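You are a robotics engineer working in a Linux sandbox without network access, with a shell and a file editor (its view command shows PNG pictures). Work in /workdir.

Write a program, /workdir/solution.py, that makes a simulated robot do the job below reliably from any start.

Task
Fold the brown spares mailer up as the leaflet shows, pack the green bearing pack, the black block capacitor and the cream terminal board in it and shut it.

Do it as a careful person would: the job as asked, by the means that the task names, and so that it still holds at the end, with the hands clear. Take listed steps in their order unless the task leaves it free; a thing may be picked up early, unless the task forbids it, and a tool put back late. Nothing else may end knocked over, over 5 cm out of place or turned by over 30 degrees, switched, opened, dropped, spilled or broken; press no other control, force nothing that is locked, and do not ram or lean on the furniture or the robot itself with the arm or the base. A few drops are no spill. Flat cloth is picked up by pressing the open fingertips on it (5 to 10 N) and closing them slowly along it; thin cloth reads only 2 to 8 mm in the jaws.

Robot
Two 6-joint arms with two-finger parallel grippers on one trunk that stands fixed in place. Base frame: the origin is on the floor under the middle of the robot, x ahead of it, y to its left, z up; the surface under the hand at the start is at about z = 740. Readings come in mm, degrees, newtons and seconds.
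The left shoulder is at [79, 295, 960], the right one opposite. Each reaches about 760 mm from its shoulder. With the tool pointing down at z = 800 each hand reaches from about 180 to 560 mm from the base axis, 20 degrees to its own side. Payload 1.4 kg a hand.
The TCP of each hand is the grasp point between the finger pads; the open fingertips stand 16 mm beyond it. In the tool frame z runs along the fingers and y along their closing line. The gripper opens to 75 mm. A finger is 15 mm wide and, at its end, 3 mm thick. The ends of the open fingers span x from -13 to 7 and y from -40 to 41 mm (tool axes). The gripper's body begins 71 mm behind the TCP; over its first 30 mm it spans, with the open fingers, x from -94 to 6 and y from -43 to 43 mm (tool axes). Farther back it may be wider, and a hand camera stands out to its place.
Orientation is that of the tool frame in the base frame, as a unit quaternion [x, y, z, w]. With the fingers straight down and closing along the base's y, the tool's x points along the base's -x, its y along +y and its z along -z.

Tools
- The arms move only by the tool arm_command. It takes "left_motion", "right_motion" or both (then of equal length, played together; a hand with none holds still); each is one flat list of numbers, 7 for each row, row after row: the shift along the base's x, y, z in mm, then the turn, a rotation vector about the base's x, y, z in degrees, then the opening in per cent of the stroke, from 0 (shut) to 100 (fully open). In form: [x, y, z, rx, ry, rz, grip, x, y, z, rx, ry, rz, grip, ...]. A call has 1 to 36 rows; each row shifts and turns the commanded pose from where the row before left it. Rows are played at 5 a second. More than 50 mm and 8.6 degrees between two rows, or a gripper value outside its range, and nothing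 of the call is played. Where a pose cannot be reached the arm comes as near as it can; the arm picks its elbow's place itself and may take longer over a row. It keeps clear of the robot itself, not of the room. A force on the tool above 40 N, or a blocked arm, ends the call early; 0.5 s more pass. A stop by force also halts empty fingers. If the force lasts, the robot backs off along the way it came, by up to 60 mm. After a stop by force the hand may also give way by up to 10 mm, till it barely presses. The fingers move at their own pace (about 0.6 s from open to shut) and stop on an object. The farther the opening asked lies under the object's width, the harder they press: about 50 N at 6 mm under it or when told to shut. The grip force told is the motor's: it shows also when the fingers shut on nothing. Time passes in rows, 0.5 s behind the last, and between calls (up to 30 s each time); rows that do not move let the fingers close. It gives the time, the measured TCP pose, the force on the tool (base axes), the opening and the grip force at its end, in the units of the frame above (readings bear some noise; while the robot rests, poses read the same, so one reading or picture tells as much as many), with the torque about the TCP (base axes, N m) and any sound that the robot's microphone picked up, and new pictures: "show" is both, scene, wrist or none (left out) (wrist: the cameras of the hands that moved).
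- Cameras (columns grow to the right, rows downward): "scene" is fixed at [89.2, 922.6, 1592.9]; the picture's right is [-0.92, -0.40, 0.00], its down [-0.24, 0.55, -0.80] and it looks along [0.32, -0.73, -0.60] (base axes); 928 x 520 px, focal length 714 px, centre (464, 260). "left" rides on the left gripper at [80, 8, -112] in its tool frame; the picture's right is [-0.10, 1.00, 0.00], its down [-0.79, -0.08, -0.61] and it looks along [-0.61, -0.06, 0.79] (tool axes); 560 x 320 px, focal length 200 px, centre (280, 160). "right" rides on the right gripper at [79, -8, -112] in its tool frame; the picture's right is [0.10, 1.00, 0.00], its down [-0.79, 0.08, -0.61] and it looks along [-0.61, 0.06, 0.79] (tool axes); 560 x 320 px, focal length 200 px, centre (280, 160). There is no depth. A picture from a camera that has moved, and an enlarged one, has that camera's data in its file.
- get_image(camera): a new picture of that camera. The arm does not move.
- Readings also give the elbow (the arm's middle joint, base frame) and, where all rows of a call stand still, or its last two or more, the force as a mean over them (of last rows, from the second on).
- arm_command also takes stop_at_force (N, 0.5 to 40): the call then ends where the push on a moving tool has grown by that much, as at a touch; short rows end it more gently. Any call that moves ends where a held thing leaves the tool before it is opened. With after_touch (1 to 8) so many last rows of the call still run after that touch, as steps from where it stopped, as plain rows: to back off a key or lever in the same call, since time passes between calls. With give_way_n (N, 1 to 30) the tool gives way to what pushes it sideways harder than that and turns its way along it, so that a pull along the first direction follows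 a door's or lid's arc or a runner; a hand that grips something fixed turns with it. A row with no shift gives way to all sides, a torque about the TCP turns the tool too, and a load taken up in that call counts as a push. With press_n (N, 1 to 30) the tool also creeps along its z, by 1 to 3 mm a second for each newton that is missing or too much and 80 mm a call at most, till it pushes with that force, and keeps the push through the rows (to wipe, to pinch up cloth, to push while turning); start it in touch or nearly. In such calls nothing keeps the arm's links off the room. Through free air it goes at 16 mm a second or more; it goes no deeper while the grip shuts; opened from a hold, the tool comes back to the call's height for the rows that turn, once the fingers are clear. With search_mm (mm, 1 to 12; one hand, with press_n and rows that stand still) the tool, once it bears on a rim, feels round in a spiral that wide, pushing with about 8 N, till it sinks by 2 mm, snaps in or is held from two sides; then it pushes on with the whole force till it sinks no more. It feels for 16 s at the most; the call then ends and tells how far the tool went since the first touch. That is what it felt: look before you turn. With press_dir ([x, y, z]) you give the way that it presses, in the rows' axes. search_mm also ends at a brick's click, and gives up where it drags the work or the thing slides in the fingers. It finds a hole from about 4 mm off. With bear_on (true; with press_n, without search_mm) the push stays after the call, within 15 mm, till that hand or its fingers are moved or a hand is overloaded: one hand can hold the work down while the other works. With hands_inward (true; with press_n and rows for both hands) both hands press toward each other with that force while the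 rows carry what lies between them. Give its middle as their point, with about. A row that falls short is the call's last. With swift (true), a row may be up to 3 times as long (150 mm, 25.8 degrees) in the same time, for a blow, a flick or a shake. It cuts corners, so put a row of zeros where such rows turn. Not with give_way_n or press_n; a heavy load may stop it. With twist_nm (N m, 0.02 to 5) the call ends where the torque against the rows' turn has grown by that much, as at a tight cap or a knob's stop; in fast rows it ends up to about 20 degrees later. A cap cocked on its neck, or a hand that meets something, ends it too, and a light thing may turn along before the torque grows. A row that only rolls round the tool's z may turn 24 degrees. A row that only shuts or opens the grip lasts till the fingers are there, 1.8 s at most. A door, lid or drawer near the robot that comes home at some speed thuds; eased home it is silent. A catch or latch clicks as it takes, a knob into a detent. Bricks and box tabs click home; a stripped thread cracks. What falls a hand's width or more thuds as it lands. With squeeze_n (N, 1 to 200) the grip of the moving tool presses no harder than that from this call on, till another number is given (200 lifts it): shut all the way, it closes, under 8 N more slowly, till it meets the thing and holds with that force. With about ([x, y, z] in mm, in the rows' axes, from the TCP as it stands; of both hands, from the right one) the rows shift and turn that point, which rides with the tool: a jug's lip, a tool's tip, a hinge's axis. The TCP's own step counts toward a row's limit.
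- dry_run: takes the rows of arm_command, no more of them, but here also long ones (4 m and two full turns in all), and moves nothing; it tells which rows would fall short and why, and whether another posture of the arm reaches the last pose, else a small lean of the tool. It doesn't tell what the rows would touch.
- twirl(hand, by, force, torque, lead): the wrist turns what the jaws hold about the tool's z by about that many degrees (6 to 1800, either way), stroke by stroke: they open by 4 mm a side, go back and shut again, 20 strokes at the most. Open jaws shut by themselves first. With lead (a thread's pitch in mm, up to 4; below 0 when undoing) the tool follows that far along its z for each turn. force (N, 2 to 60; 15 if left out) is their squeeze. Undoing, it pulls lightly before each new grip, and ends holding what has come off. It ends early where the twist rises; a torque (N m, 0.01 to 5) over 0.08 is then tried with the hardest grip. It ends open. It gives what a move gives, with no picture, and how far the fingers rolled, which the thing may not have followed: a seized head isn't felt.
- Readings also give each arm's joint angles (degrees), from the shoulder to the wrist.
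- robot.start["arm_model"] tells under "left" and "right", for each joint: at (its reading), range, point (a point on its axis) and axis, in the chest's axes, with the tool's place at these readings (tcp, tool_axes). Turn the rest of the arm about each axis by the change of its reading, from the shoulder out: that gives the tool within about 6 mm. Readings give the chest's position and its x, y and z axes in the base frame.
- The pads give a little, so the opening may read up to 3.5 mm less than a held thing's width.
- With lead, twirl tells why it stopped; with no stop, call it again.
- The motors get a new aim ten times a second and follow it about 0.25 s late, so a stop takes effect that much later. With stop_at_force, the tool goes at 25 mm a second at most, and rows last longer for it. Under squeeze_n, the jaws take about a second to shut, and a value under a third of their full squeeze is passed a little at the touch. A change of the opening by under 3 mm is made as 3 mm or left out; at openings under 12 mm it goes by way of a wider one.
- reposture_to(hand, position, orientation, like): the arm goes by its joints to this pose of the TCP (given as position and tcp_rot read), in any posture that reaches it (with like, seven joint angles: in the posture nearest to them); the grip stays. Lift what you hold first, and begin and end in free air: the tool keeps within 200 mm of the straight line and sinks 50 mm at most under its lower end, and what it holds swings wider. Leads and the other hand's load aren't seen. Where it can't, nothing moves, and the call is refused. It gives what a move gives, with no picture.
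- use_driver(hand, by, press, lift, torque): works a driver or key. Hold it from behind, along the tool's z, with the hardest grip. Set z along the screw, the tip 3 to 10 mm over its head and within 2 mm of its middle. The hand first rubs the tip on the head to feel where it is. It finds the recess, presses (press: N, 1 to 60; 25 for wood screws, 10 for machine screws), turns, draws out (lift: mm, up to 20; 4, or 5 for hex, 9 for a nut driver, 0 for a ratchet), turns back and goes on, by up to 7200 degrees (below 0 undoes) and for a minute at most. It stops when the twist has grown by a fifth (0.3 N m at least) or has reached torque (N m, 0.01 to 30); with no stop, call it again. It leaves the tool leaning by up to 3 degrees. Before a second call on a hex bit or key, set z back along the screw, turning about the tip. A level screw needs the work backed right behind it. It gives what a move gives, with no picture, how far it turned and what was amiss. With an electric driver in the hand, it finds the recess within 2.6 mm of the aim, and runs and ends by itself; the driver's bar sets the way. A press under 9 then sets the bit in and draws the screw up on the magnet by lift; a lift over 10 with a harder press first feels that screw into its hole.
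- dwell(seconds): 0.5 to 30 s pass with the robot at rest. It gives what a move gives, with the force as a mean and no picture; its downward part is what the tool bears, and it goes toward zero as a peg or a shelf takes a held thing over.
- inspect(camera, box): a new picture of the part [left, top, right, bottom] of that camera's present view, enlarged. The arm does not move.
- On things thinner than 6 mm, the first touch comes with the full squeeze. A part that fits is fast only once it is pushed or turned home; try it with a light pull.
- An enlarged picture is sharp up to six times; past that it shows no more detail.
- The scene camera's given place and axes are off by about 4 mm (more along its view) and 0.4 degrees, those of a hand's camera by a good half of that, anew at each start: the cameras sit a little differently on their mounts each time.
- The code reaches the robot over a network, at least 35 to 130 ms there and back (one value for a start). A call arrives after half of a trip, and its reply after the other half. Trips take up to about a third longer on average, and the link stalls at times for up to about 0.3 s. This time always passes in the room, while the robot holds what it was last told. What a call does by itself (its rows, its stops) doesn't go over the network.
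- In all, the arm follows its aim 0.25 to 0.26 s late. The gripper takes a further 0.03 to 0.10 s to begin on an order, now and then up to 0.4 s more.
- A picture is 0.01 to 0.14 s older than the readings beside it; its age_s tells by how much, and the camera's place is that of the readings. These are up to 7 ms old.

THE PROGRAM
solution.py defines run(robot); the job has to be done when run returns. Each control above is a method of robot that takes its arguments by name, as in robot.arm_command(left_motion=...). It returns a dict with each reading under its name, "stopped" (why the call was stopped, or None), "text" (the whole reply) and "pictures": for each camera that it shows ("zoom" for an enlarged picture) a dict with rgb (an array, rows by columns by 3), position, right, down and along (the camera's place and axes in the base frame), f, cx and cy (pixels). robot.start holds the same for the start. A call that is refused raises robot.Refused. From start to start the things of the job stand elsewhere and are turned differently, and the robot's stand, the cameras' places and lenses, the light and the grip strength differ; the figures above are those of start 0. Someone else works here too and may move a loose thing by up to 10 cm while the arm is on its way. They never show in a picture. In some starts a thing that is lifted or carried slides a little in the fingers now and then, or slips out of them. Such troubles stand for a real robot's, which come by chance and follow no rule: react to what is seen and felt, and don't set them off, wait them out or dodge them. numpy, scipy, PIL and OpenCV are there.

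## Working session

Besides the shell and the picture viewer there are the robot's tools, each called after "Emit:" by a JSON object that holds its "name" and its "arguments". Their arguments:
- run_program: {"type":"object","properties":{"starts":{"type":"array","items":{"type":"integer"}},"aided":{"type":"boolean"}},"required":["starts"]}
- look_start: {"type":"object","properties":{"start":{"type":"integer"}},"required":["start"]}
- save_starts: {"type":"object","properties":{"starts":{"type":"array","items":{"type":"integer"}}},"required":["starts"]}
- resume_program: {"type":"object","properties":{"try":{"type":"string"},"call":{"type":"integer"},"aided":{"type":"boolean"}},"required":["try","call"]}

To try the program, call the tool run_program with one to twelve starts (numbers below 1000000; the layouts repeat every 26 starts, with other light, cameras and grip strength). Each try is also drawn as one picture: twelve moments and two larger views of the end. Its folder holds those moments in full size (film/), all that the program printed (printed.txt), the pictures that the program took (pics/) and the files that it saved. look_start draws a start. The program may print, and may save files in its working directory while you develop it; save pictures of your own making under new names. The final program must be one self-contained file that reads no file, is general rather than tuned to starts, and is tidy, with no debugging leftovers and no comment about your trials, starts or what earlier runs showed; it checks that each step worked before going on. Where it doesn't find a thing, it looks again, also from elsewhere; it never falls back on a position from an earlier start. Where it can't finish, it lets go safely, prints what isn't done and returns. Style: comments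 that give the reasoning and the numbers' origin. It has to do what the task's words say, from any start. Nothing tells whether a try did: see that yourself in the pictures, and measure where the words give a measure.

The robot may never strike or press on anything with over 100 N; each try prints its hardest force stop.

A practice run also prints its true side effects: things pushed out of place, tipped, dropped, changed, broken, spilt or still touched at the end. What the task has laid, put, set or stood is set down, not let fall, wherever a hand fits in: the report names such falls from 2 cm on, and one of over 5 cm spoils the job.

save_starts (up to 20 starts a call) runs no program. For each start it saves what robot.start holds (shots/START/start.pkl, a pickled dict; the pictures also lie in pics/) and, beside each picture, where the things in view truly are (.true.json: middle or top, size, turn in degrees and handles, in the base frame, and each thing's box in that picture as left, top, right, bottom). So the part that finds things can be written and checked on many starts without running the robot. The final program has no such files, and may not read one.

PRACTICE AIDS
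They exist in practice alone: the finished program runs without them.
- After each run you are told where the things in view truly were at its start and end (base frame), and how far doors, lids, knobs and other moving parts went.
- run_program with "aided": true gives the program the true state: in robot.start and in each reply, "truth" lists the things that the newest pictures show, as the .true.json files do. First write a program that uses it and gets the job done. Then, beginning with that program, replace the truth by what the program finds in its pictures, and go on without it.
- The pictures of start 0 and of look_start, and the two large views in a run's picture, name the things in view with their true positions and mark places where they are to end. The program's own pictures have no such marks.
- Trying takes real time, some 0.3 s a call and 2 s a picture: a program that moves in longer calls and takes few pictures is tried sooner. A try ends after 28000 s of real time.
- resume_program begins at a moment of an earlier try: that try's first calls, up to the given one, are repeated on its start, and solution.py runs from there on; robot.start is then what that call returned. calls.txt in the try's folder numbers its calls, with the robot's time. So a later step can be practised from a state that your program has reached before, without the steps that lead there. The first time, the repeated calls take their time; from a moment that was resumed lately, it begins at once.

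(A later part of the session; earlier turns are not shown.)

Emit:
{"name": "run_program", "arguments": {"starts": [1,2,3,4,6,7,8,11,12,15,18,22], "aided": true}}

```text
start 1: the program ran to its end; ended at 879 s after 372 calls; force stops 0; side effects: none; picture: runs/062_start1/film.png
truly, at the start (base frame, mm): brown spares mailer middle [431.0, -9.0, 742.0], turned -158.0 degrees; green bearing pack middle [389.0, 268.0, 749.0], turned -34.0 degrees; brown spares mailer inside top [433.0, -13.0, 743.0], turned -158.0 degrees; black block capacitor middle [547.0, 202.0, 750.0], turned 5.0 degrees; cream terminal board middle [363.0, -365.0, 751.0], turned 88.0 degrees; brown spares mailer right back ear middle [362.0, -128.0, 742.0], turned to -0.0 degrees (shut 90.0, open 0.0); brown spares mailer right inner wall middle [263.0, -78.0, 742.0], turned to -0.0 degrees (shut 90.0, open 0.0); brown spares mailer right wall top middle [293.0, -66.0, 742.0], turned to -0.0 degrees (shut 90.0, open 0.0); brown spares mailer right outer wall middle [323.0, -54.0, 742.0], turned to -0.0 degrees (shut 90.0, open 0.0); brown spares mailer right front ear middle [298.0, 27.0, 742.0], turned to -0.0 degrees (shut 90.0, open 0.0); brown spares mailer front wall middle [399.0, 70.0, 742.0], turned to -0.0 degrees (shut 90.0, open 0.0); brown spares mailer right lid wing middle [405.0, -204.0, 742.0], turned to -0.0 degrees (shut 90.0, open 0.0); brown spares mailer back wall middle [464.0, -88.0, 742.0], turned to -0.1 degrees (shut 90.0, open 0.0); brown spares mailer left front ear middle [501.0, 111.0, 742.0], turned to -0.0 degrees (shut 90.0, open 0.0); brown spares mailer lid middle [496.0, -166.0, 742.0], turned to -0.0 degrees (shut 90.0, open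 0.0); brown spares mailer left outer wall middle [540.0, 36.0, 742.0], turned to -0.0 degrees (shut 90.0, open 0.0)
truly, at the end (base frame, mm): brown spares mailer middle [489.0, 3.0, 798.0], turned -91.0 degrees; green bearing pack middle [376.0, 358.0, 749.0], turned 11.0 degrees; brown spares mailer inside top [490.0, 3.0, 794.0], turned -91.0 degrees; black block capacitor middle [543.0, 339.0, 750.0], turned 5.0 degrees; cream terminal board middle [363.0, -365.0, 751.0], turned 88.0 degrees; brown spares mailer left outer wall middle [520.0, 91.0, 798.0], turned to 89.6 degrees (shut 90.0, open 0.0); brown spares mailer left inner wall middle [521.0, 84.0, 798.0], turned to 98.3 degrees (shut 90.0, open 0.0); brown spares mailer right outer wall middle [516.0, -86.0, 798.0], turned to 89.5 degrees (shut 90.0, open 0.0); brown spares mailer front wall middle [517.0, 3.0, 855.0], turned to 89.3 degrees (shut 90.0, open 0.0); brown spares mailer right lid wing middle [602.0, -80.0, 763.0], turned to 79.3 degrees (shut 90.0, open 0.0); brown spares mailer left lid wing middle [605.0, 99.0, 742.0], turned to 0.2 degrees (shut 90.0, open 0.0); brown spares mailer lid middle [602.0, 1.0, 742.0], turned to 0.6 degrees (shut 90.0, open 0.0); brown spares mailer tuck flap middle [682.0, 0.0, 743.0], turned to -0.6 degrees (shut 90.0, open 0.0); leaflet middle [813.0, -44.0, 873.0], turned -91.0 degrees; curved phase paper middle [442.0, -560.0, 770.0], turned 0.0 degrees; curved phase paper middle [482.0, -560.0, 770.0], turned 0.0 degrees
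truly, parts that move: brown spares mailer right back ear turns from 90 (shut) to 0 (open) degrees: -0 at the start, -2.7 to 150.3 on the way, 89.5 at the end; brown spares mailer right inner wall turns from 90 (shut) to 0 (open) degrees: -0 at the start, -0.2 to 107.7 on the way, 95.3 at the end; brown spares mailer right wall top turns from 90 (shut) to 0 (open) degrees: -0 at the start, -0 to 99.3 on the way, 83.9 at the end; brown spares mailer right outer wall turns from 90 (shut) to 0 (open) degrees: -0 at the start, -0.1 to 90.6 on the way, 89.5 at the end; brown spares mailer right front ear turns from 90 (shut) to 0 (open) degrees: -0 at the start, -19.8 to 147.9 on the way, 89.5 at the end; brown spares mailer front wall turns from 90 (shut) to 0 (open) degrees: -0 at the start, -0 to 143.4 on the way, 89.3 at the end; brown spares mailer right lid wing turns from 90 (shut) to 0 (open) degrees: -0 at the start, -0 to 124.3 on the way, 79.3 at the end; brown spares mailer back wall turns from 90 (shut) to 0 (open) degrees: -0.1 at the start, -0.1 to 135.9 on the way, 89.5 at the end
FAILED ion.py", line 1494, in pack
    self.look()
    ~~~~~~~~~^^
  File "solution.py", line 1183, in look
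    raise Stuck("the mailer was lost from sight")
<run_path>.Stuck: the mailer was lost from sight

start 2: the program ran to its end; ended at 925 s after 470 calls; force stops 2, the hardest at 40 N; side effects: none; picture: runs/062_start2/film.png
truly, at the start (base frame, mm): brown spares mailer middle [451.0, -120.0, 742.0], turned -14.0 degrees; green bearing pack middle [427.0, 248.0, 749.0], turned -97.0 degrees; brown spares mailer inside top [451.0, -116.0, 743.0], turned -14.0 degrees; black block capacitor middle [525.0, 331.0, 750.0], turned -167.0 degrees; cream terminal board middle [408.0, -276.0, 751.0], turned -122.0 degrees; brown spares mailer left wall top middle [305.0, -83.0, 742.0], turned to -0.0 degrees (shut 90.0, open 0.0); brown spares mailer left outer wall middle [337.0, -91.0, 742.0], turned to -0.0 degrees (shut 90.0, open 0.0); brown spares mailer left inner wall middle [274.0, -75.0, 742.0], turned to -0.0 degrees (shut 90.0, open 0.0); brown spares mailer left front ear middle [323.0, -174.0, 742.0], turned to -0.0 degrees (shut 90.0, open 0.0); brown spares mailer left back ear middle [365.0, -11.0, 742.0], turned to -0.0 degrees (shut 90.0, open 0.0); brown spares mailer front wall middle [430.0, -202.0, 742.0], turned to -0.0 degrees (shut 90.0, open 0.0); brown spares mailer back wall middle [471.0, -36.0, 742.0], turned to -0.1 degrees (shut 90.0, open 0.0); brown spares mailer left lid wing middle [397.0, 70.0, 742.0], turned to -0.0 degrees (shut 90.0, open 0.0); brown spares mailer lid middle [492.0, 45.0, 742.0], turned to -0.0 degrees (shut 90.0, open 0.0); brown spares mailer right front ear middle [536.0, -228.0, 742.0], turned to -0.0 degrees (shut 90.0, open 0.0); brown spares mailer right outer wall middle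 [564.0, -148.0, 742.0], turned to -0.0 degrees (shut 90.0, open 0.0)
truly, at the end (base frame, mm): brown spares mailer middle [436.0, 5.0, 741.0], turned -92.0 degrees; brown spares mailer inside top [440.0, 4.0, 743.0], turned -92.0 degrees; black block capacitor middle [321.0, 411.0, 750.0], turned 112.0 degrees; cream terminal board middle [371.0, -278.0, 751.0], turned -68.0 degrees; brown spares mailer right lid wing middle [469.0, -78.0, 856.0], turned to 79.0 degrees (shut 90.0, open 0.0); brown spares mailer left lid wing middle [498.0, 100.0, 855.0], turned to -1.4 degrees (shut 90.0, open 0.0); brown spares mailer right wall top middle [433.0, -80.0, 800.0], turned to 80.3 degrees (shut 90.0, open 0.0); brown spares mailer left wall top middle [440.0, 90.0, 800.0], turned to 79.5 degrees (shut 90.0, open 0.0); brown spares mailer tuck flap middle [494.0, 2.0, 935.0], turned to 0.8 degrees (shut 90.0, open 0.0); brown spares mailer right outer wall middle [433.0, -84.0, 771.0], turned to 89.6 degrees (shut 90.0, open 0.0); brown spares mailer right inner wall middle [433.0, -77.0, 772.0], turned to 98.9 degrees (shut 90.0, open 0.0); brown spares mailer left outer wall middle [440.0, 93.0, 771.0], turned to 89.6 degrees (shut 90.0, open 0.0); brown spares mailer left inner wall middle [440.0, 86.0, 772.0], turned to 99.7 degrees (shut 90.0, open 0.0); brown spares mailer lid middle [494.0, 2.0, 854.0], turned to -0.4 degrees (shut 90.0, open 0.0); brown spares mailer front wall middle [380.0, 7.0, 770.0], turned to 90.4 degrees (shut 90.0, open 0.0); brown spares mailer back wall middle [493.0, 2.0, 771.0], turned to 89.7 degrees (shut 90.0, open 0.0)
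truly, parts that move: brown spares mailer left wall top turns from 90 (shut) to 0 (open) degrees: -0 at the start, -0 to 94.3 on the way, 79.5 at the end; brown spares mailer left outer wall turns from 90 (shut) to 0 (open) degrees: -0 at the start, -0.1 to 90.5 on the way, 89.6 at the end; brown spares mailer left inner wall turns from 90 (shut) to 0 (open) degrees: -0 at the start, -0.2 to 101.9 on the way, 99.7 at the end; brown spares mailer left front ear turns from 90 (shut) to 0 (open) degrees: -0 at the start, -18.8 to 153.1 on the way, 89.5 at the end; brown spares mailer left back ear turns from 90 (shut) to 0 (open) degrees: -0 at the start, -1.6 to 150.8 on the way, 89.5 at the end; brown spares mailer front wall turns from 90 (shut) to 0 (open) degrees: -0 at the start, -0 to 143.1 on the way, 90.4 at the end; brown spares mailer back wall turns from 90 (shut) to 0 (open) degrees: -0.1 at the start, -0.1 to 135.2 on the way, 89.7 at the end; brown spares mailer left lid wing turns from 90 (shut) to 0 (open) degrees: -0 at the start, -1.4 to 0.3 on the way, -1.4 at the end
FAILED , in fill
    self.pack()
    ~~~~~~~~~^^
  File "solution.py", line 1498, in pack
    raise Stuck(f"the {part.name} could not be packed")
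<run_path>.Stuck: the green bearing pack could not be packed

start 3: the program ran to its end; ended at 665 s after 276 calls; force stops 1, the hardest at 40 N; side effects: none; picture: runs/062_start3/film.png
truly, at the start (base frame, mm): brown spares mailer middle [348.0, -19.0, 742.0], turned 146.0 degrees; green bearing pack middle [305.0, 221.0, 749.0], turned 139.0 degrees; brown spares mailer inside top [346.0, -22.0, 743.0], turned 146.0 degrees; black block capacitor middle [423.0, 243.0, 750.0], turned -169.0 degrees; cream terminal board middle [347.0, -373.0, 751.0], turned -84.0 degrees; brown spares mailer right front ear middle [303.0, 112.0, 742.0], turned to -0.0 degrees (shut 90.0, open 0.0); brown spares mailer right outer wall middle [250.0, 46.0, 742.0], turned to -0.0 degrees (shut 90.0, open 0.0); brown spares mailer right wall top middle [223.0, 64.0, 742.0], turned to -0.0 degrees (shut 90.0, open 0.0); brown spares mailer right inner wall middle [197.0, 82.0, 742.0], turned to -0.0 degrees (shut 90.0, open 0.0); brown spares mailer front wall middle [395.0, 52.0, 742.0], turned to -0.0 degrees (shut 90.0, open 0.0); brown spares mailer back wall middle [300.0, -90.0, 742.0], turned to -0.1 degrees (shut 90.0, open 0.0); brown spares mailer lid middle [254.0, -160.0, 742.0], turned to -0.0 degrees (shut 90.0, open 0.0); brown spares mailer left lid wing middle [335.0, -215.0, 742.0], turned to -0.0 degrees (shut 90.0, open 0.0); brown spares mailer left back ear middle [393.0, -150.0, 742.0], turned to -0.0 degrees (shut 90.0, open 0.0); brown spares mailer tuck flap middle [210.0, -227.0, 742.0], turned to 0.0 degrees (shut 90.0, open 0.0); brown spares mailer right lid wing middle [172.0, -106.0, 742.0], turned to -0.0 degrees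 (shut 90.0, open 0.0)
truly, at the end (base frame, mm): brown spares mailer middle [417.0, 23.0, 742.0], turned -91.0 degrees; green bearing pack middle [486.0, 325.0, 749.0], turned -175.0 degrees; brown spares mailer inside top [421.0, 23.0, 743.0], turned -91.0 degrees; black block capacitor middle [572.0, 322.0, 750.0], turned -177.0 degrees; cream terminal board middle [347.0, -373.0, 751.0], turned -84.0 degrees; brown spares mailer left front ear middle [379.0, 109.0, 774.0], turned to 89.3 degrees (shut 90.0, open 0.0); brown spares mailer left inner wall middle [418.0, 205.0, 742.0], turned to 0.0 degrees (shut 90.0, open 0.0); brown spares mailer left wall top middle [418.0, 173.0, 742.0], turned to 0.0 degrees (shut 90.0, open 0.0); brown spares mailer right inner wall middle [415.0, -156.0, 752.0], turned to 19.6 degrees (shut 90.0, open 0.0); brown spares mailer right front ear middle [377.0, -61.0, 774.0], turned to 90.3 degrees (shut 90.0, open 0.0); brown spares mailer left outer wall middle [418.0, 141.0, 742.0], turned to 0.1 degrees (shut 90.0, open 0.0); brown spares mailer right wall top middle [415.0, -126.0, 742.0], turned to 1.6 degrees (shut 90.0, open 0.0); brown spares mailer front wall middle [353.0, 24.0, 769.0], turned to 76.6 degrees (shut 90.0, open 0.0); brown spares mailer right outer wall middle [415.0, -94.0, 742.0], turned to 0.2 degrees (shut 90.0, open 0.0); brown spares mailer left back ear middle [497.0, 132.0, 757.0], turned to 1.0 degrees (shut 90.0, open 0.0); brown spares mailer right back ear middle [483.0, -72.0, 776.0], turned to 66.4 degrees (shut 90.0, open 0.0)
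truly, parts that move: brown spares mailer right front ear turns from 90 (shut) to 0 (open) degrees: -0 at the start, -12.5 to 155.3 on the way, 90.3 at the end; brown spares mailer right outer wall turns from 90 (shut) to 0 (open) degrees: -0 at the start, -0.2 to 0.7 on the way, 0.2 at the end; brown spares mailer right wall top turns from 90 (shut) to 0 (open) degrees: -0 at the start, -0.4 to 4.2 on the way, 1.6 at the end; brown spares mailer right inner wall turns from 90 (shut) to 0 (open) degrees: -0 at the start, -0 to 46.7 on the way, 19.6 at the end; brown spares mailer front wall turns from 90 (shut) to 0 (open) degrees: -0 at the start, -0 to 140.8 on the way, 76.6 at the end; brown spares mailer back wall turns from 90 (shut) to 0 (open) degrees: -0.1 at the start, -0.1 to 137.9 on the way, 33.2 at the end; brown spares mailer lid turns from 90 (shut) to 0 (open) degrees: -0 at the start, -11.5 to 0.3 on the way, -0.4 at the end; brown spares mailer left lid wing turns from 90 (shut) to 0 (open) degrees: -0 at the start, -0 to 0.2 on the way, 0.1 at the end
FAILED ^^^^^^^^^^^^^^^^^^^^^^^^^^^^^^^^^^^^^^^^^^^^^^^
  File "solution.py", line 1652, in fold
    raise Stuck(f"the {short[0]} did not stay folded")
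<run_path>.Stuck: the left back ear did not stay folded

start 4: the program ran to its end; ended at 1092 s after 621 calls; force stops 1, the hardest at 40 N; side effects: none; picture: runs/062_start4/film.png
truly, at the start (base frame, mm): brown spares mailer middle [433.0, 158.0, 741.0], turned -63.0 degrees; green bearing pack middle [382.0, 499.0, 749.0], turned -166.0 degrees; brown spares mailer inside top [436.0, 160.0, 743.0], turned -63.0 degrees; black block capacitor middle [509.0, 398.0, 750.0], turned -1.0 degrees; cream terminal board middle [585.0, -76.0, 751.0], turned -67.0 degrees; brown spares mailer left inner wall middle [350.0, 320.0, 741.0], turned to 0.0 degrees (shut 90.0, open 0.0); brown spares mailer left wall top middle [365.0, 291.0, 741.0], turned to 0.0 degrees (shut 90.0, open 0.0); brown spares mailer left outer wall middle [379.0, 263.0, 741.0], turned to -0.0 degrees (shut 90.0, open 0.0); brown spares mailer front wall middle [357.0, 119.0, 741.0], turned to 0.0 degrees (shut 90.0, open 0.0); brown spares mailer right front ear middle [408.0, 22.0, 741.0], turned to -0.0 degrees (shut 90.0, open 0.0); brown spares mailer left front ear middle [308.0, 217.0, 741.0], turned to -0.0 degrees (shut 90.0, open 0.0); brown spares mailer left back ear middle [458.0, 294.0, 741.0], turned to 0.0 degrees (shut 90.0, open 0.0); brown spares mailer right outer wall middle [486.0, 53.0, 741.0], turned to -0.0 degrees (shut 90.0, open 0.0); brown spares mailer right wall top middle [501.0, 25.0, 741.0], turned to 0.0 degrees (shut 90.0, open 0.0); brown spares mailer right inner wall middle [516.0, -4.0, 741.0], turned to 0.0 degrees (shut 90.0, open 0.0); brown spares mailer left lid wing middle [540.0, 323.0, 741.0], turned to 0.0 degrees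 (shut 90.0, open 0.0)
truly, at the end (base frame, mm): brown spares mailer middle [495.0, -9.0, 741.0], turned -78.0 degrees; green bearing pack middle [481.0, 30.0, 752.0], turned 101.0 degrees; brown spares mailer inside top [499.0, -8.0, 743.0], turned -78.0 degrees; black block capacitor middle [492.0, -16.0, 753.0], turned -170.0 degrees; cream terminal board middle [499.0, -55.0, 754.0], turned 10.0 degrees; brown spares mailer tuck flap middle [444.0, -20.0, 850.0], turned to 72.8 degrees (shut 90.0, open 0.0); brown spares mailer left lid wing middle [478.0, 64.0, 816.0], turned to 93.8 degrees (shut 90.0, open 0.0); brown spares mailer left wall top middle [478.0, 74.0, 800.0], turned to 77.9 degrees (shut 90.0, open 0.0); brown spares mailer right lid wing middle [509.0, -84.0, 816.0], turned to 92.9 degrees (shut 90.0, open 0.0); brown spares mailer right wall top middle [512.0, -93.0, 800.0], turned to 82.1 degrees (shut 90.0, open 0.0); brown spares mailer left outer wall middle [477.0, 77.0, 771.0], turned to 89.7 degrees (shut 90.0, open 0.0); brown spares mailer left inner wall middle [478.0, 70.0, 772.0], turned to 101.3 degrees (shut 90.0, open 0.0); brown spares mailer lid middle [507.0, -7.0, 832.0], turned to 53.0 degrees (shut 90.0, open 0.0); brown spares mailer front wall middle [440.0, -21.0, 770.0], turned to 90.9 degrees (shut 90.0, open 0.0); brown spares mailer right outer wall middle [513.0, -96.0, 771.0], turned to 89.6 degrees (shut 90.0, open 0.0); curved phase paper middle [532.0, -410.0, 770.0], turned 0.0 degrees
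truly, parts that move: brown spares mailer left inner wall turns from 90 (shut) to 0 (open) degrees: 0 at the start, -0.1 to 105.9 on the way, 101.3 at the end; brown spares mailer left wall top turns from 90 (shut) to 0 (open) degrees: 0 at the start, -0.1 to 80.9 on the way, 77.9 at the end; brown spares mailer left outer wall turns from 90 (shut) to 0 (open) degrees: -0 at the start, -0.1 to 90.5 on the way, 89.7 at the end; brown spares mailer front wall turns from 90 (shut) to 0 (open) degrees: 0 at the start, 0 to 149.5 on the way, 90.9 at the end; brown spares mailer right front ear turns from 90 (shut) to 0 (open) degrees: -0 at the start, -39.1 to 150.4 on the way, 89.5 at the end; brown spares mailer left front ear turns from 90 (shut) to 0 (open) degrees: -0 at the start, -39.1 to 151.2 on the way, 89.5 at the end; brown spares mailer left back ear turns from 90 (shut) to 0 (open) degrees: 0 at the start, -2.8 to 151.2 on the way, 89.5 at the end; brown spares mailer right outer wall turns from 90 (shut) to 0 (open) degrees: -0 at the start, -0.1 to 90.6 on the way, 89.6 at the end
FAILED ^^^^^^^^^^^^^^^^^^^^^^^^^^^^^^^^^^^^^^^^^^^^^^^^^^^^^^^^^
  File "solution.py", line 1652, in fold
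    raise Stuck(f"the {short[0]} did not stay folded")
<run_path>.Stuck: the lid did not stay folded

start 6: the program ran to its end; ended at 827 s after 323 calls; force stops 0; side effects: none; picture: runs/062_start6/film.png
truly, at the start (base frame, mm): brown spares mailer middle [523.0, 24.0, 742.0], turned 159.0 degrees; green bearing pack middle [461.0, 350.0, 749.0], turned -74.0 degrees; brown spares mailer inside top [521.0, 21.0, 743.0], turned 159.0 degrees; black block capacitor middle [563.0, 289.0, 750.0], turned 106.0 degrees; cream terminal board middle [535.0, -274.0, 751.0], turned -119.0 degrees; brown spares mailer right lid wing middle [369.0, -98.0, 742.0], turned to -0.0 degrees (shut 90.0, open 0.0); brown spares mailer right back ear middle [390.0, -14.0, 742.0], turned to -0.0 degrees (shut 90.0, open 0.0); brown spares mailer right inner wall middle [353.0, 91.0, 742.0], turned to -0.0 degrees (shut 90.0, open 0.0); brown spares mailer right wall top middle [383.0, 79.0, 742.0], turned to -0.0 degrees (shut 90.0, open 0.0); brown spares mailer right outer wall middle [413.0, 67.0, 742.0], turned to -0.0 degrees (shut 90.0, open 0.0); brown spares mailer lid middle [460.0, -133.0, 742.0], turned to -0.0 degrees (shut 90.0, open 0.0); brown spares mailer back wall middle [491.0, -55.0, 742.0], turned to -0.1 degrees (shut 90.0, open 0.0); brown spares mailer tuck flap middle [431.0, -208.0, 742.0], turned to 0.0 degrees (shut 90.0, open 0.0); brown spares mailer right front ear middle [451.0, 143.0, 742.0], turned to -0.0 degrees (shut 90.0, open 0.0); brown spares mailer left lid wing middle [552.0, -170.0, 742.0], turned to -0.0 degrees (shut 90.0, open 0.0); brown spares mailer front wall middle [554.0, 104.0, 742.0], turned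 to -0.0 degrees (shut 90.0, open 0.0)
truly, at the end (base frame, mm): brown spares mailer middle [450.0, -11.0, 741.0], turned -65.0 degrees; green bearing pack middle [461.0, 350.0, 749.0], turned -74.0 degrees; brown spares mailer inside top [454.0, -9.0, 743.0], turned -65.0 degrees; black block capacitor middle [558.0, 323.0, 750.0], turned 93.0 degrees; cream terminal board middle [537.0, -336.0, 751.0], turned -93.0 degrees; brown spares mailer left inner wall middle [398.0, 102.0, 819.0], turned to 61.7 degrees (shut 90.0, open 0.0); brown spares mailer left wall top middle [397.0, 104.0, 789.0], turned to -13.8 degrees (shut 90.0, open 0.0); brown spares mailer left front ear middle [380.0, 54.0, 773.0], turned to 81.4 degrees (shut 90.0, open 0.0); brown spares mailer left outer wall middle [405.0, 85.0, 764.0], turned to 51.5 degrees (shut 90.0, open 0.0); brown spares mailer left lid wing middle [531.0, 134.0, 825.0], turned to 18.8 degrees (shut 90.0, open 0.0); brown spares mailer right front ear middle [454.0, -105.0, 773.0], turned to 86.1 degrees (shut 90.0, open 0.0); brown spares mailer left back ear middle [465.0, 95.0, 778.0], turned to 77.0 degrees (shut 90.0, open 0.0); brown spares mailer front wall middle [395.0, -37.0, 770.0], turned to 80.7 degrees (shut 90.0, open 0.0); brown spares mailer right outer wall middle [500.0, -118.0, 742.0], turned to 0.1 degrees (shut 90.0, open 0.0); brown spares mailer right inner wall middle [527.0, -175.0, 746.0], turned to 8.7 degrees (shut 90.0, open 0.0); brown spares mailer right wall top middle [514.0, -147.0, 742.0], turned to 0.0 degrees (shut 90.0, open 0.0)
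truly, parts that move: brown spares mailer right lid wing turns from 90 (shut) to 0 (open) degrees: -0 at the start, -0 to 0.1 on the way, 0.1 at the end; brown spares mailer right back ear turns from 90 (shut) to 0 (open) degrees: -0 at the start, -4.5 to 156.2 on the way, 71.3 at the end; brown spares mailer right inner wall turns from 90 (shut) to 0 (open) degrees: -0 at the start, -0.3 to 29.6 on the way, 8.7 at the end; brown spares mailer right wall top turns from 90 (shut) to 0 (open) degrees: -0 at the start, -0 to 12.6 on the way, 0 at the end; brown spares mailer right outer wall turns from 90 (shut) to 0 (open) degrees: -0 at the start, -4.4 to 2.3 on the way, 0.1 at the end; brown spares mailer lid turns from 90 (shut) to 0 (open) degrees: -0 at the start, -17.2 to -0 on the way, -5.4 at the end; brown spares mailer back wall turns from 90 (shut) to 0 (open) degrees: -0.1 at the start, -0.1 to 137 on the way, 53.2 at the end; brown spares mailer tuck flap turns from 90 (shut) to 0 (open) degrees: 0 at the start, -1.3 to 0.2 on the way, -1.1 at the end
FAILED eft, True)
    ~~~~~~~~~~~~~~~^^^^^^^^^^^^^^^^^
  File "solution.py", line 2048, in latch_side
    raise Stuck(f"the {side}side wall did not latch")
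<run_path>.Stuck: the left side wall did not latch

start 7: the program ran to its end; ended at 785 s after 313 calls; force stops 0; side effects: none; picture: runs/062_start7/film.png
truly, at the start (base frame, mm): brown spares mailer middle [446.0, 5.0, 742.0], turned -40.0 degrees; green bearing pack middle [331.0, 467.0, 749.0], turned -127.0 degrees; brown spares mailer inside top [449.0, 8.0, 743.0], turned -40.0 degrees; black block capacitor middle [511.0, 346.0, 750.0], turned -160.0 degrees; cream terminal board middle [403.0, -174.0, 751.0], turned 160.0 degrees; brown spares mailer left front ear middle [308.0, 11.0, 742.0], turned to -0.0 degrees (shut 90.0, open 0.0); brown spares mailer left inner wall middle [308.0, 122.0, 742.0], turned to -0.0 degrees (shut 90.0, open 0.0); brown spares mailer front wall middle [391.0, -60.0, 742.0], turned to -0.0 degrees (shut 90.0, open 0.0); brown spares mailer left wall top middle [332.0, 101.0, 742.0], turned to -0.0 degrees (shut 90.0, open 0.0); brown spares mailer left back ear middle [417.0, 140.0, 742.0], turned to -0.0 degrees (shut 90.0, open 0.0); brown spares mailer left outer wall middle [357.0, 80.0, 742.0], turned to -0.0 degrees (shut 90.0, open 0.0); brown spares mailer left lid wing middle [482.0, 198.0, 742.0], turned to -0.0 degrees (shut 90.0, open 0.0); brown spares mailer right front ear middle [476.0, -131.0, 742.0], turned to -0.0 degrees (shut 90.0, open 0.0); brown spares mailer back wall middle [502.0, 70.0, 742.0], turned to -0.1 degrees (shut 90.0, open 0.0); brown spares mailer lid middle [556.0, 134.0, 742.0], turned to -0.0 degrees (shut 90.0, open 0.0); brown spares mailer right outer wall middle [536.0, -71.0, 742.0], turned to -0.0 degrees (shut 90.0, open 0.0)
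truly, at the end (base frame, mm): brown spares mailer middle [477.0, -22.0, 798.0], turned -91.0 degrees; green bearing pack middle [331.0, 467.0, 749.0], turned -127.0 degrees; brown spares mailer inside top [478.0, -22.0, 794.0], turned -91.0 degrees; black block capacitor middle [511.0, 347.0, 750.0], turned -160.0 degrees; cream terminal board middle [324.0, -368.0, 751.0], turned 167.0 degrees; brown spares mailer right outer wall middle [504.0, -111.0, 798.0], turned to 89.6 degrees (shut 90.0, open 0.0); brown spares mailer front wall middle [505.0, -22.0, 855.0], turned to 89.3 degrees (shut 90.0, open 0.0); brown spares mailer left outer wall middle [507.0, 66.0, 798.0], turned to 89.6 degrees (shut 90.0, open 0.0); brown spares mailer left inner wall middle [509.0, 59.0, 798.0], turned to 99.1 degrees (shut 90.0, open 0.0); brown spares mailer right lid wing middle [589.0, -122.0, 742.0], turned to 0.1 degrees (shut 90.0, open 0.0); brown spares mailer left lid wing middle [592.0, 74.0, 748.0], turned to 16.2 degrees (shut 90.0, open 0.0); curved phase paper middle [480.0, -414.0, 770.0], turned 1.0 degrees; curved phase paper middle [400.0, -415.0, 770.0], turned 1.0 degrees; curved phase paper middle [439.0, -421.0, 770.0], turned -5.0 degrees; curved phase paper middle [520.0, -414.0, 770.0], turned 1.0 degrees; phase paper holder middle [458.0, -415.0, 752.0], turned 1.0 degrees
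truly, parts that move: brown spares mailer left front ear turns from 90 (shut) to 0 (open) degrees: -0 at the start, -13.6 to 153.4 on the way, 89.5 at the end; brown spares mailer left inner wall turns from 90 (shut) to 0 (open) degrees: -0 at the start, -0.1 to 105.5 on the way, 99.1 at the end; brown spares mailer front wall turns from 90 (shut) to 0 (open) degrees: -0 at the start, -0 to 141.4 on the way, 89.3 at the end; brown spares mailer left wall top turns from 90 (shut) to 0 (open) degrees: -0 at the start, -0 to 91.3 on the way, 80.1 at the end; brown spares mailer left back ear turns from 90 (shut) to 0 (open) degrees: -0 at the start, -2.3 to 145.2 on the way, 89.5 at the end; brown spares mailer left outer wall turns from 90 (shut) to 0 (open) degrees: -0 at the start, -0.1 to 90.5 on the way, 89.6 at the end; brown spares mailer left lid wing turns from 90 (shut) to 0 (open) degrees: -0 at the start, -0 to 40.4 on the way, 16.2 at the end; brown spares mailer right front ear turns from 90 (shut) to 0 (open) degrees: -0 at the start, -13.6 to 162 on the way, 89.5 at the end
FAILED ion.py", line 1494, in pack
    self.look()
    ~~~~~~~~~^^
  File "solution.py", line 1183, in look
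    raise Stuck("the mailer was lost from sight")
<run_path>.Stuck: the mailer was lost from sight

start 8: the program ran to its end; ended at 905 s after 481 calls; force stops 0; side effects: none; picture: runs/062_start8/film.png
truly, at the start (base frame, mm): brown spares mailer middle [455.0, 140.0, 741.0], turned -75.0 degrees; green bearing pack middle [524.0, 402.0, 749.0], turned -60.0 degrees; brown spares mailer inside top [459.0, 141.0, 743.0], turned -75.0 degrees; black block capacitor middle [607.0, 270.0, 753.0], turned 19.0 degrees; cream terminal board middle [482.0, -217.0, 751.0], turned 110.0 degrees; brown spares mailer left front ear middle [346.0, 225.0, 741.0], turned to -0.0 degrees (shut 90.0, open 0.0); brown spares mailer right front ear middle [402.0, 12.0, 742.0], turned to -0.0 degrees (shut 90.0, open 0.0); brown spares mailer left inner wall middle [410.0, 315.0, 742.0], turned to -0.0 degrees (shut 90.0, open 0.0); brown spares mailer left wall top middle [418.0, 285.0, 742.0], turned to -0.0 degrees (shut 90.0, open 0.0); brown spares mailer left outer wall middle [426.0, 253.0, 741.0], turned to 0.0 degrees (shut 90.0, open 0.0); brown spares mailer front wall middle [373.0, 118.0, 742.0], turned to -0.0 degrees (shut 90.0, open 0.0); brown spares mailer right outer wall middle [485.0, 26.0, 742.0], turned to -0.0 degrees (shut 90.0, open 0.0); brown spares mailer right wall top middle [493.0, -6.0, 742.0], turned to -0.0 degrees (shut 90.0, open 0.0); brown spares mailer right inner wall middle [501.0, -36.0, 742.0], turned to -0.0 degrees (shut 90.0, open 0.0); brown spares mailer left back ear middle [509.0, 267.0, 741.0], turned to 0.0 degrees (shut 90.0, open 0.0); brown spares mailer back wall middle [538.0, 161.0, 741.0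], turned to -0.0 degrees (shut 90.0, open 0.0)
truly, at the end (base frame, mm): brown spares mailer middle [454.0, 17.0, 741.0], turned -109.0 degrees; green bearing pack middle [497.0, 336.0, 749.0], turned -108.0 degrees; brown spares mailer inside top [458.0, 16.0, 743.0], turned -109.0 degrees; black block capacitor middle [449.0, 11.0, 753.0], turned -19.0 degrees; cream terminal board middle [485.0, -344.0, 751.0], turned 83.0 degrees; brown spares mailer right lid wing middle [482.0, -97.0, 855.0], turned to 0.2 degrees (shut 90.0, open 0.0); brown spares mailer right wall top middle [426.0, -63.0, 800.0], turned to 81.0 degrees (shut 90.0, open 0.0); brown spares mailer left wall top middle [482.0, 98.0, 800.0], turned to 80.8 degrees (shut 90.0, open 0.0); brown spares mailer tuck flap middle [524.0, -7.0, 933.0], turned to 0.2 degrees (shut 90.0, open 0.0); brown spares mailer left lid wing middle [542.0, 90.0, 856.0], turned to 14.7 degrees (shut 90.0, open 0.0); brown spares mailer right outer wall middle [425.0, -66.0, 771.0], turned to 89.6 degrees (shut 90.0, open 0.0); brown spares mailer right inner wall middle [427.0, -59.0, 772.0], turned to 98.2 degrees (shut 90.0, open 0.0); brown spares mailer front wall middle [400.0, 36.0, 770.0], turned to 89.4 degrees (shut 90.0, open 0.0); brown spares mailer left outer wall middle [483.0, 101.0, 771.0], turned to 89.6 degrees (shut 90.0, open 0.0); brown spares mailer left inner wall middle [481.0, 94.0, 772.0], turned to 98.4 degrees (shut 90.0, open 0.0); brown spares mailer lid middle [514.0, -4.0, 854.0], turned to -7.2 degrees (shut 90.0, open 0.0)
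truly, parts that move: brown spares mailer left front ear turns from 90 (shut) to 0 (open) degrees: -0 at the start, -23.1 to 151.5 on the way, 89.5 at the end; brown spares mailer right front ear turns from 90 (shut) to 0 (open) degrees: -0 at the start, -23.1 to 148.6 on the way, 89.5 at the end; brown spares mailer left inner wall turns from 90 (shut) to 0 (open) degrees: -0 at the start, -0.6 to 107.1 on the way, 98.4 at the end; brown spares mailer left wall top turns from 90 (shut) to 0 (open) degrees: -0 at the start, -0 to 98.5 on the way, 80.8 at the end; brown spares mailer left outer wall turns from 90 (shut) to 0 (open) degrees: 0 at the start, -0.1 to 90.7 on the way, 89.6 at the end; brown spares mailer front wall turns from 90 (shut) to 0 (open) degrees: -0 at the start, -0.2 to 144.7 on the way, 89.4 at the end; brown spares mailer right outer wall turns from 90 (shut) to 0 (open) degrees: -0 at the start, -0.1 to 90.5 on the way, 89.6 at the end; brown spares mailer right wall top turns from 90 (shut) to 0 (open) degrees: -0 at the start, -0 to 98.5 on the way, 81 at the end
FAILED , in fill
    self.pack()
    ~~~~~~~~~^^
  File "solution.py", line 1498, in pack
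    raise Stuck(f"the {part.name} could not be packed")
<run_path>.Stuck: the green bearing pack could not be packed

start 11: the program ran to its end; ended at 853 s after 419 calls; force stops 0; side effects: none; picture: runs/062_start11/film.png
truly, at the start (base frame, mm): brown spares mailer middle [435.0, 146.0, 741.0], turned -99.0 degrees; green bearing pack middle [474.0, 382.0, 749.0], turned 94.0 degrees; brown spares mailer inside top [439.0, 145.0, 743.0], turned -99.0 degrees; black block capacitor middle [624.0, 225.0, 753.0], turned 132.0 degrees; cream terminal board middle [526.0, -251.0, 751.0], turned -37.0 degrees; brown spares mailer right front ear middle [335.0, 51.0, 742.0], turned to -0.0 degrees (shut 90.0, open 0.0); brown spares mailer right inner wall middle [407.0, -34.0, 741.0], turned to 0.0 degrees (shut 90.0, open 0.0); brown spares mailer right wall top middle [412.0, -2.0, 741.0], turned to -0.0 degrees (shut 90.0, open 0.0); brown spares mailer left front ear middle [369.0, 268.0, 742.0], turned to 0.0 degrees (shut 90.0, open 0.0); brown spares mailer right outer wall middle [417.0, 30.0, 741.0], turned to -0.0 degrees (shut 90.0, open 0.0); brown spares mailer left outer wall middle [454.0, 262.0, 742.0], turned to 0.0 degrees (shut 90.0, open 0.0); brown spares mailer left wall top middle [459.0, 294.0, 742.0], turned to -0.0 degrees (shut 90.0, open 0.0); brown spares mailer front wall middle [351.0, 159.0, 742.0], turned to -0.0 degrees (shut 90.0, open 0.0); brown spares mailer left inner wall middle [464.0, 325.0, 742.0], turned to -0.0 degrees (shut 90.0, open 0.0); brown spares mailer right back ear middle [501.0, 24.0, 741.0], turned to 0.0 degrees (shut 90.0, open 0.0); brown spares mailer left back ear middle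 [536.0, 241.0, 742.0], turned to 0.0 degrees (shut 90.0, open 0.0)
truly, at the end (base frame, mm): brown spares mailer middle [429.0, -26.0, 741.0], turned -89.0 degrees; brown spares mailer inside top [433.0, -26.0, 743.0], turned -89.0 degrees; black block capacitor middle [424.0, -29.0, 753.0], turned -179.0 degrees; cream terminal board middle [426.0, -68.0, 754.0], turned -180.0 degrees; brown spares mailer right wall top middle [430.0, -111.0, 800.0], turned to 81.7 degrees (shut 90.0, open 0.0); brown spares mailer right front ear middle [398.0, -111.0, 770.0], turned to 89.5 degrees (shut 90.0, open 0.0); brown spares mailer left wall top middle [427.0, 60.0, 800.0], turned to 78.6 degrees (shut 90.0, open 0.0); brown spares mailer right outer wall middle [430.0, -114.0, 771.0], turned to 89.6 degrees (shut 90.0, open 0.0); brown spares mailer right lid wing middle [430.0, -101.0, 776.0], turned to 94.7 degrees (shut 90.0, open 0.0); brown spares mailer right inner wall middle [430.0, -107.0, 772.0], turned to 97.6 degrees (shut 90.0, open 0.0); brown spares mailer left front ear middle [395.0, 59.0, 770.0], turned to 89.5 degrees (shut 90.0, open 0.0); brown spares mailer left outer wall middle [427.0, 63.0, 771.0], turned to 89.6 degrees (shut 90.0, open 0.0); brown spares mailer right back ear middle [461.0, -110.0, 769.0], turned to 89.5 degrees (shut 90.0, open 0.0); brown spares mailer left lid wing middle [428.0, 51.0, 776.0], turned to 92.0 degrees (shut 90.0, open 0.0); brown spares mailer left inner wall middle [427.0, 56.0, 772.0], turned to 100.5 degrees (shut 90.0, open 0.0); brown spares mailer lid middle [429.0, -26.0, 797.0], turned to 91.2 degrees (shut 90.0, open 0.0)
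truly, parts that move: brown spares mailer right front ear turns from 90 (shut) to 0 (open) degrees: -0 at the start, -20.3 to 149.4 on the way, 89.5 at the end; brown spares mailer right inner wall turns from 90 (shut) to 0 (open) degrees: 0 at the start, -0.6 to 105.1 on the way, 97.6 at the end; brown spares mailer right wall top turns from 90 (shut) to 0 (open) degrees: -0 at the start, -0 to 99.1 on the way, 81.7 at the end; brown spares mailer left front ear turns from 90 (shut) to 0 (open) degrees: 0 at the start, -20.3 to 153.1 on the way, 89.5 at the end; brown spares mailer right outer wall turns from 90 (shut) to 0 (open) degrees: -0 at the start, -0.1 to 90.5 on the way, 89.6 at the end; brown spares mailer left outer wall turns from 90 (shut) to 0 (open) degrees: 0 at the start, -0.1 to 90.4 on the way, 89.6 at the end; brown spares mailer left wall top turns from 90 (shut) to 0 (open) degrees: -0 at the start, -0.3 to 96.9 on the way, 78.6 at the end; brown spares mailer front wall turns from 90 (shut) to 0 (open) degrees: -0 at the start, -0 to 143.6 on the way, 89.2 at the end

start 12: the program ran to its end; ended at 928 s after 448 calls; force stops 0; side effects: none; picture: runs/062_start12/film.png
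truly, at the start (base frame, mm): brown spares mailer middle [495.0, 103.0, 742.0], turned 153.0 degrees; green bearing pack middle [553.0, 259.0, 749.0], turned 148.0 degrees; brown spares mailer inside top [493.0, 99.0, 743.0], turned 153.0 degrees; black block capacitor middle [654.0, 366.0, 750.0], turned 177.0 degrees; cream terminal board middle [433.0, -316.0, 751.0], turned 155.0 degrees; brown spares mailer right lid wing middle [329.0, -3.0, 742.0], turned to -0.0 degrees (shut 90.0, open 0.0); brown spares mailer tuck flap middle [380.0, -119.0, 742.0], turned to 0.0 degrees (shut 90.0, open 0.0); brown spares mailer lid middle [417.0, -48.0, 742.0], turned to -0.0 degrees (shut 90.0, open 0.0); brown spares mailer right back ear middle [359.0, 79.0, 742.0], turned to -0.0 degrees (shut 90.0, open 0.0); brown spares mailer back wall middle [455.0, 27.0, 742.0], turned to -0.1 degrees (shut 90.0, open 0.0); brown spares mailer left lid wing middle [504.0, -94.0, 742.0], turned to 0.0 degrees (shut 90.0, open 0.0); brown spares mailer right outer wall middle [390.0, 157.0, 742.0], turned to -0.0 degrees (shut 90.0, open 0.0); brown spares mailer right wall top middle [362.0, 172.0, 742.0], turned to -0.0 degrees (shut 90.0, open 0.0); brown spares mailer right inner wall middle [334.0, 186.0, 742.0], turned to -0.0 degrees (shut 90.0, open 0.0); brown spares mailer left back ear middle [554.0, -22.0, 742.0], turned to -0.0 degrees (shut 90.0, open 0.0); brown spares mailer right front ear middle [436.0, 228.0, 742.0], turned to -0.0 degrees (shut 90.0, open 0.0)
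truly, at the end (base frame, mm): brown spares mailer middle [436.0, 1.0, 741.0], turned -87.0 degrees; green bearing pack middle [433.0, -2.0, 752.0], turned 94.0 degrees; brown spares mailer inside top [440.0, 2.0, 743.0], turned -87.0 degrees; black block capacitor middle [429.0, 44.0, 753.0], turned 4.0 degrees; cream terminal board middle [434.0, -45.0, 754.0], turned -177.0 degrees; brown spares mailer left wall top middle [431.0, 86.0, 800.0], turned to 80.0 degrees (shut 90.0, open 0.0); brown spares mailer right wall top middle [441.0, -84.0, 800.0], turned to 82.5 degrees (shut 90.0, open 0.0); brown spares mailer right front ear middle [409.0, -85.0, 770.0], turned to 89.5 degrees (shut 90.0, open 0.0); brown spares mailer left front ear middle [399.0, 85.0, 770.0], turned to 89.5 degrees (shut 90.0, open 0.0); brown spares mailer left outer wall middle [431.0, 90.0, 771.0], turned to 89.6 degrees (shut 90.0, open 0.0); brown spares mailer left lid wing middle [432.0, 77.0, 776.0], turned to 94.3 degrees (shut 90.0, open 0.0); brown spares mailer left inner wall middle [431.0, 83.0, 772.0], turned to 99.2 degrees (shut 90.0, open 0.0); brown spares mailer right outer wall middle [441.0, -87.0, 771.0], turned to 89.6 degrees (shut 90.0, open 0.0); brown spares mailer right lid wing middle [441.0, -74.0, 776.0], turned to 94.3 degrees (shut 90.0, open 0.0); brown spares mailer right inner wall middle [441.0, -80.0, 772.0], turned to 96.7 degrees (shut 90.0, open 0.0); brown spares mailer left back ear middle [462.0, 88.0, 769.0], turned to 89.5 degrees (shut 90.0, open 0.0)
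truly, parts that move: brown spares mailer right lid wing turns from 90 (shut) to 0 (open) degrees: -0 at the start, -0 to 159.7 on the way, 94.3 at the end; brown spares mailer tuck flap turns from 90 (shut) to 0 (open) degrees: 0 at the start, -1.3 to 121.1 on the way, 88.5 at the end; brown spares mailer lid turns from 90 (shut) to 0 (open) degrees: -0 at the start, -54 to 91.1 on the way, 91.1 at the end; brown spares mailer right back ear turns from 90 (shut) to 0 (open) degrees: -0 at the start, -11.4 to 146.9 on the way, 89.5 at the end; brown spares mailer back wall turns from 90 (shut) to 0 (open) degrees: -0.1 at the start, -0.1 to 140.3 on the way, 91.3 at the end; brown spares mailer left lid wing turns from 90 (shut) to 0 (open) degrees: 0 at the start, 0 to 162.1 on the way, 94.3 at the end; brown spares mailer right outer wall turns from 90 (shut) to 0 (open) degrees: -0 at the start, -0.6 to 90.4 on the way, 89.6 at the end; brown spares mailer right wall top turns from 90 (shut) to 0 (open) degrees: -0 at the start, -0 to 98.9 on the way, 82.5 at the end

start 15: the program ran to its end; ended at 623 s after 298 calls; force stops 2, the hardest at 40 N; side effects: none; picture: runs/062_start15/film.png
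truly, at the start (base frame, mm): brown spares mailer middle [395.0, 125.0, 742.0], turned -71.0 degrees; green bearing pack middle [389.0, 307.0, 752.0], turned 154.0 degrees; brown spares mailer inside top [399.0, 126.0, 743.0], turned -71.0 degrees; black block capacitor middle [506.0, 294.0, 753.0], turned 8.0 degrees; cream terminal board middle [355.0, -271.0, 751.0], turned -39.0 degrees; brown spares mailer left outer wall middle [358.0, 236.0, 742.0], turned to -0.0 degrees (shut 90.0, open 0.0); brown spares mailer left wall top middle [347.0, 267.0, 742.0], turned to 0.0 degrees (shut 90.0, open 0.0); brown spares mailer left front ear middle [280.0, 202.0, 742.0], turned to -0.0 degrees (shut 90.0, open 0.0); brown spares mailer right front ear middle [351.0, -6.0, 742.0], turned to -0.0 degrees (shut 90.0, open 0.0); brown spares mailer left inner wall middle [337.0, 297.0, 741.0], turned to 0.0 degrees (shut 90.0, open 0.0); brown spares mailer left back ear middle [440.0, 256.0, 742.0], turned to 0.0 degrees (shut 90.0, open 0.0); brown spares mailer front wall middle [315.0, 98.0, 742.0], turned to -0.0 degrees (shut 90.0, open 0.0); brown spares mailer right outer wall middle [433.0, 14.0, 742.0], turned to 0.0 degrees (shut 90.0, open 0.0); brown spares mailer right wall top middle [443.0, -17.0, 742.0], turned to -0.0 degrees (shut 90.0, open 0.0); brown spares mailer right inner wall middle [454.0, -47.0, 742.0], turned to -0.0 degrees (shut 90.0, open 0.0); brown spares mailer back wall middle [477.0, 152.0, 742.0], turned to 0.0 degrees (shut 90.0, open 0.0)
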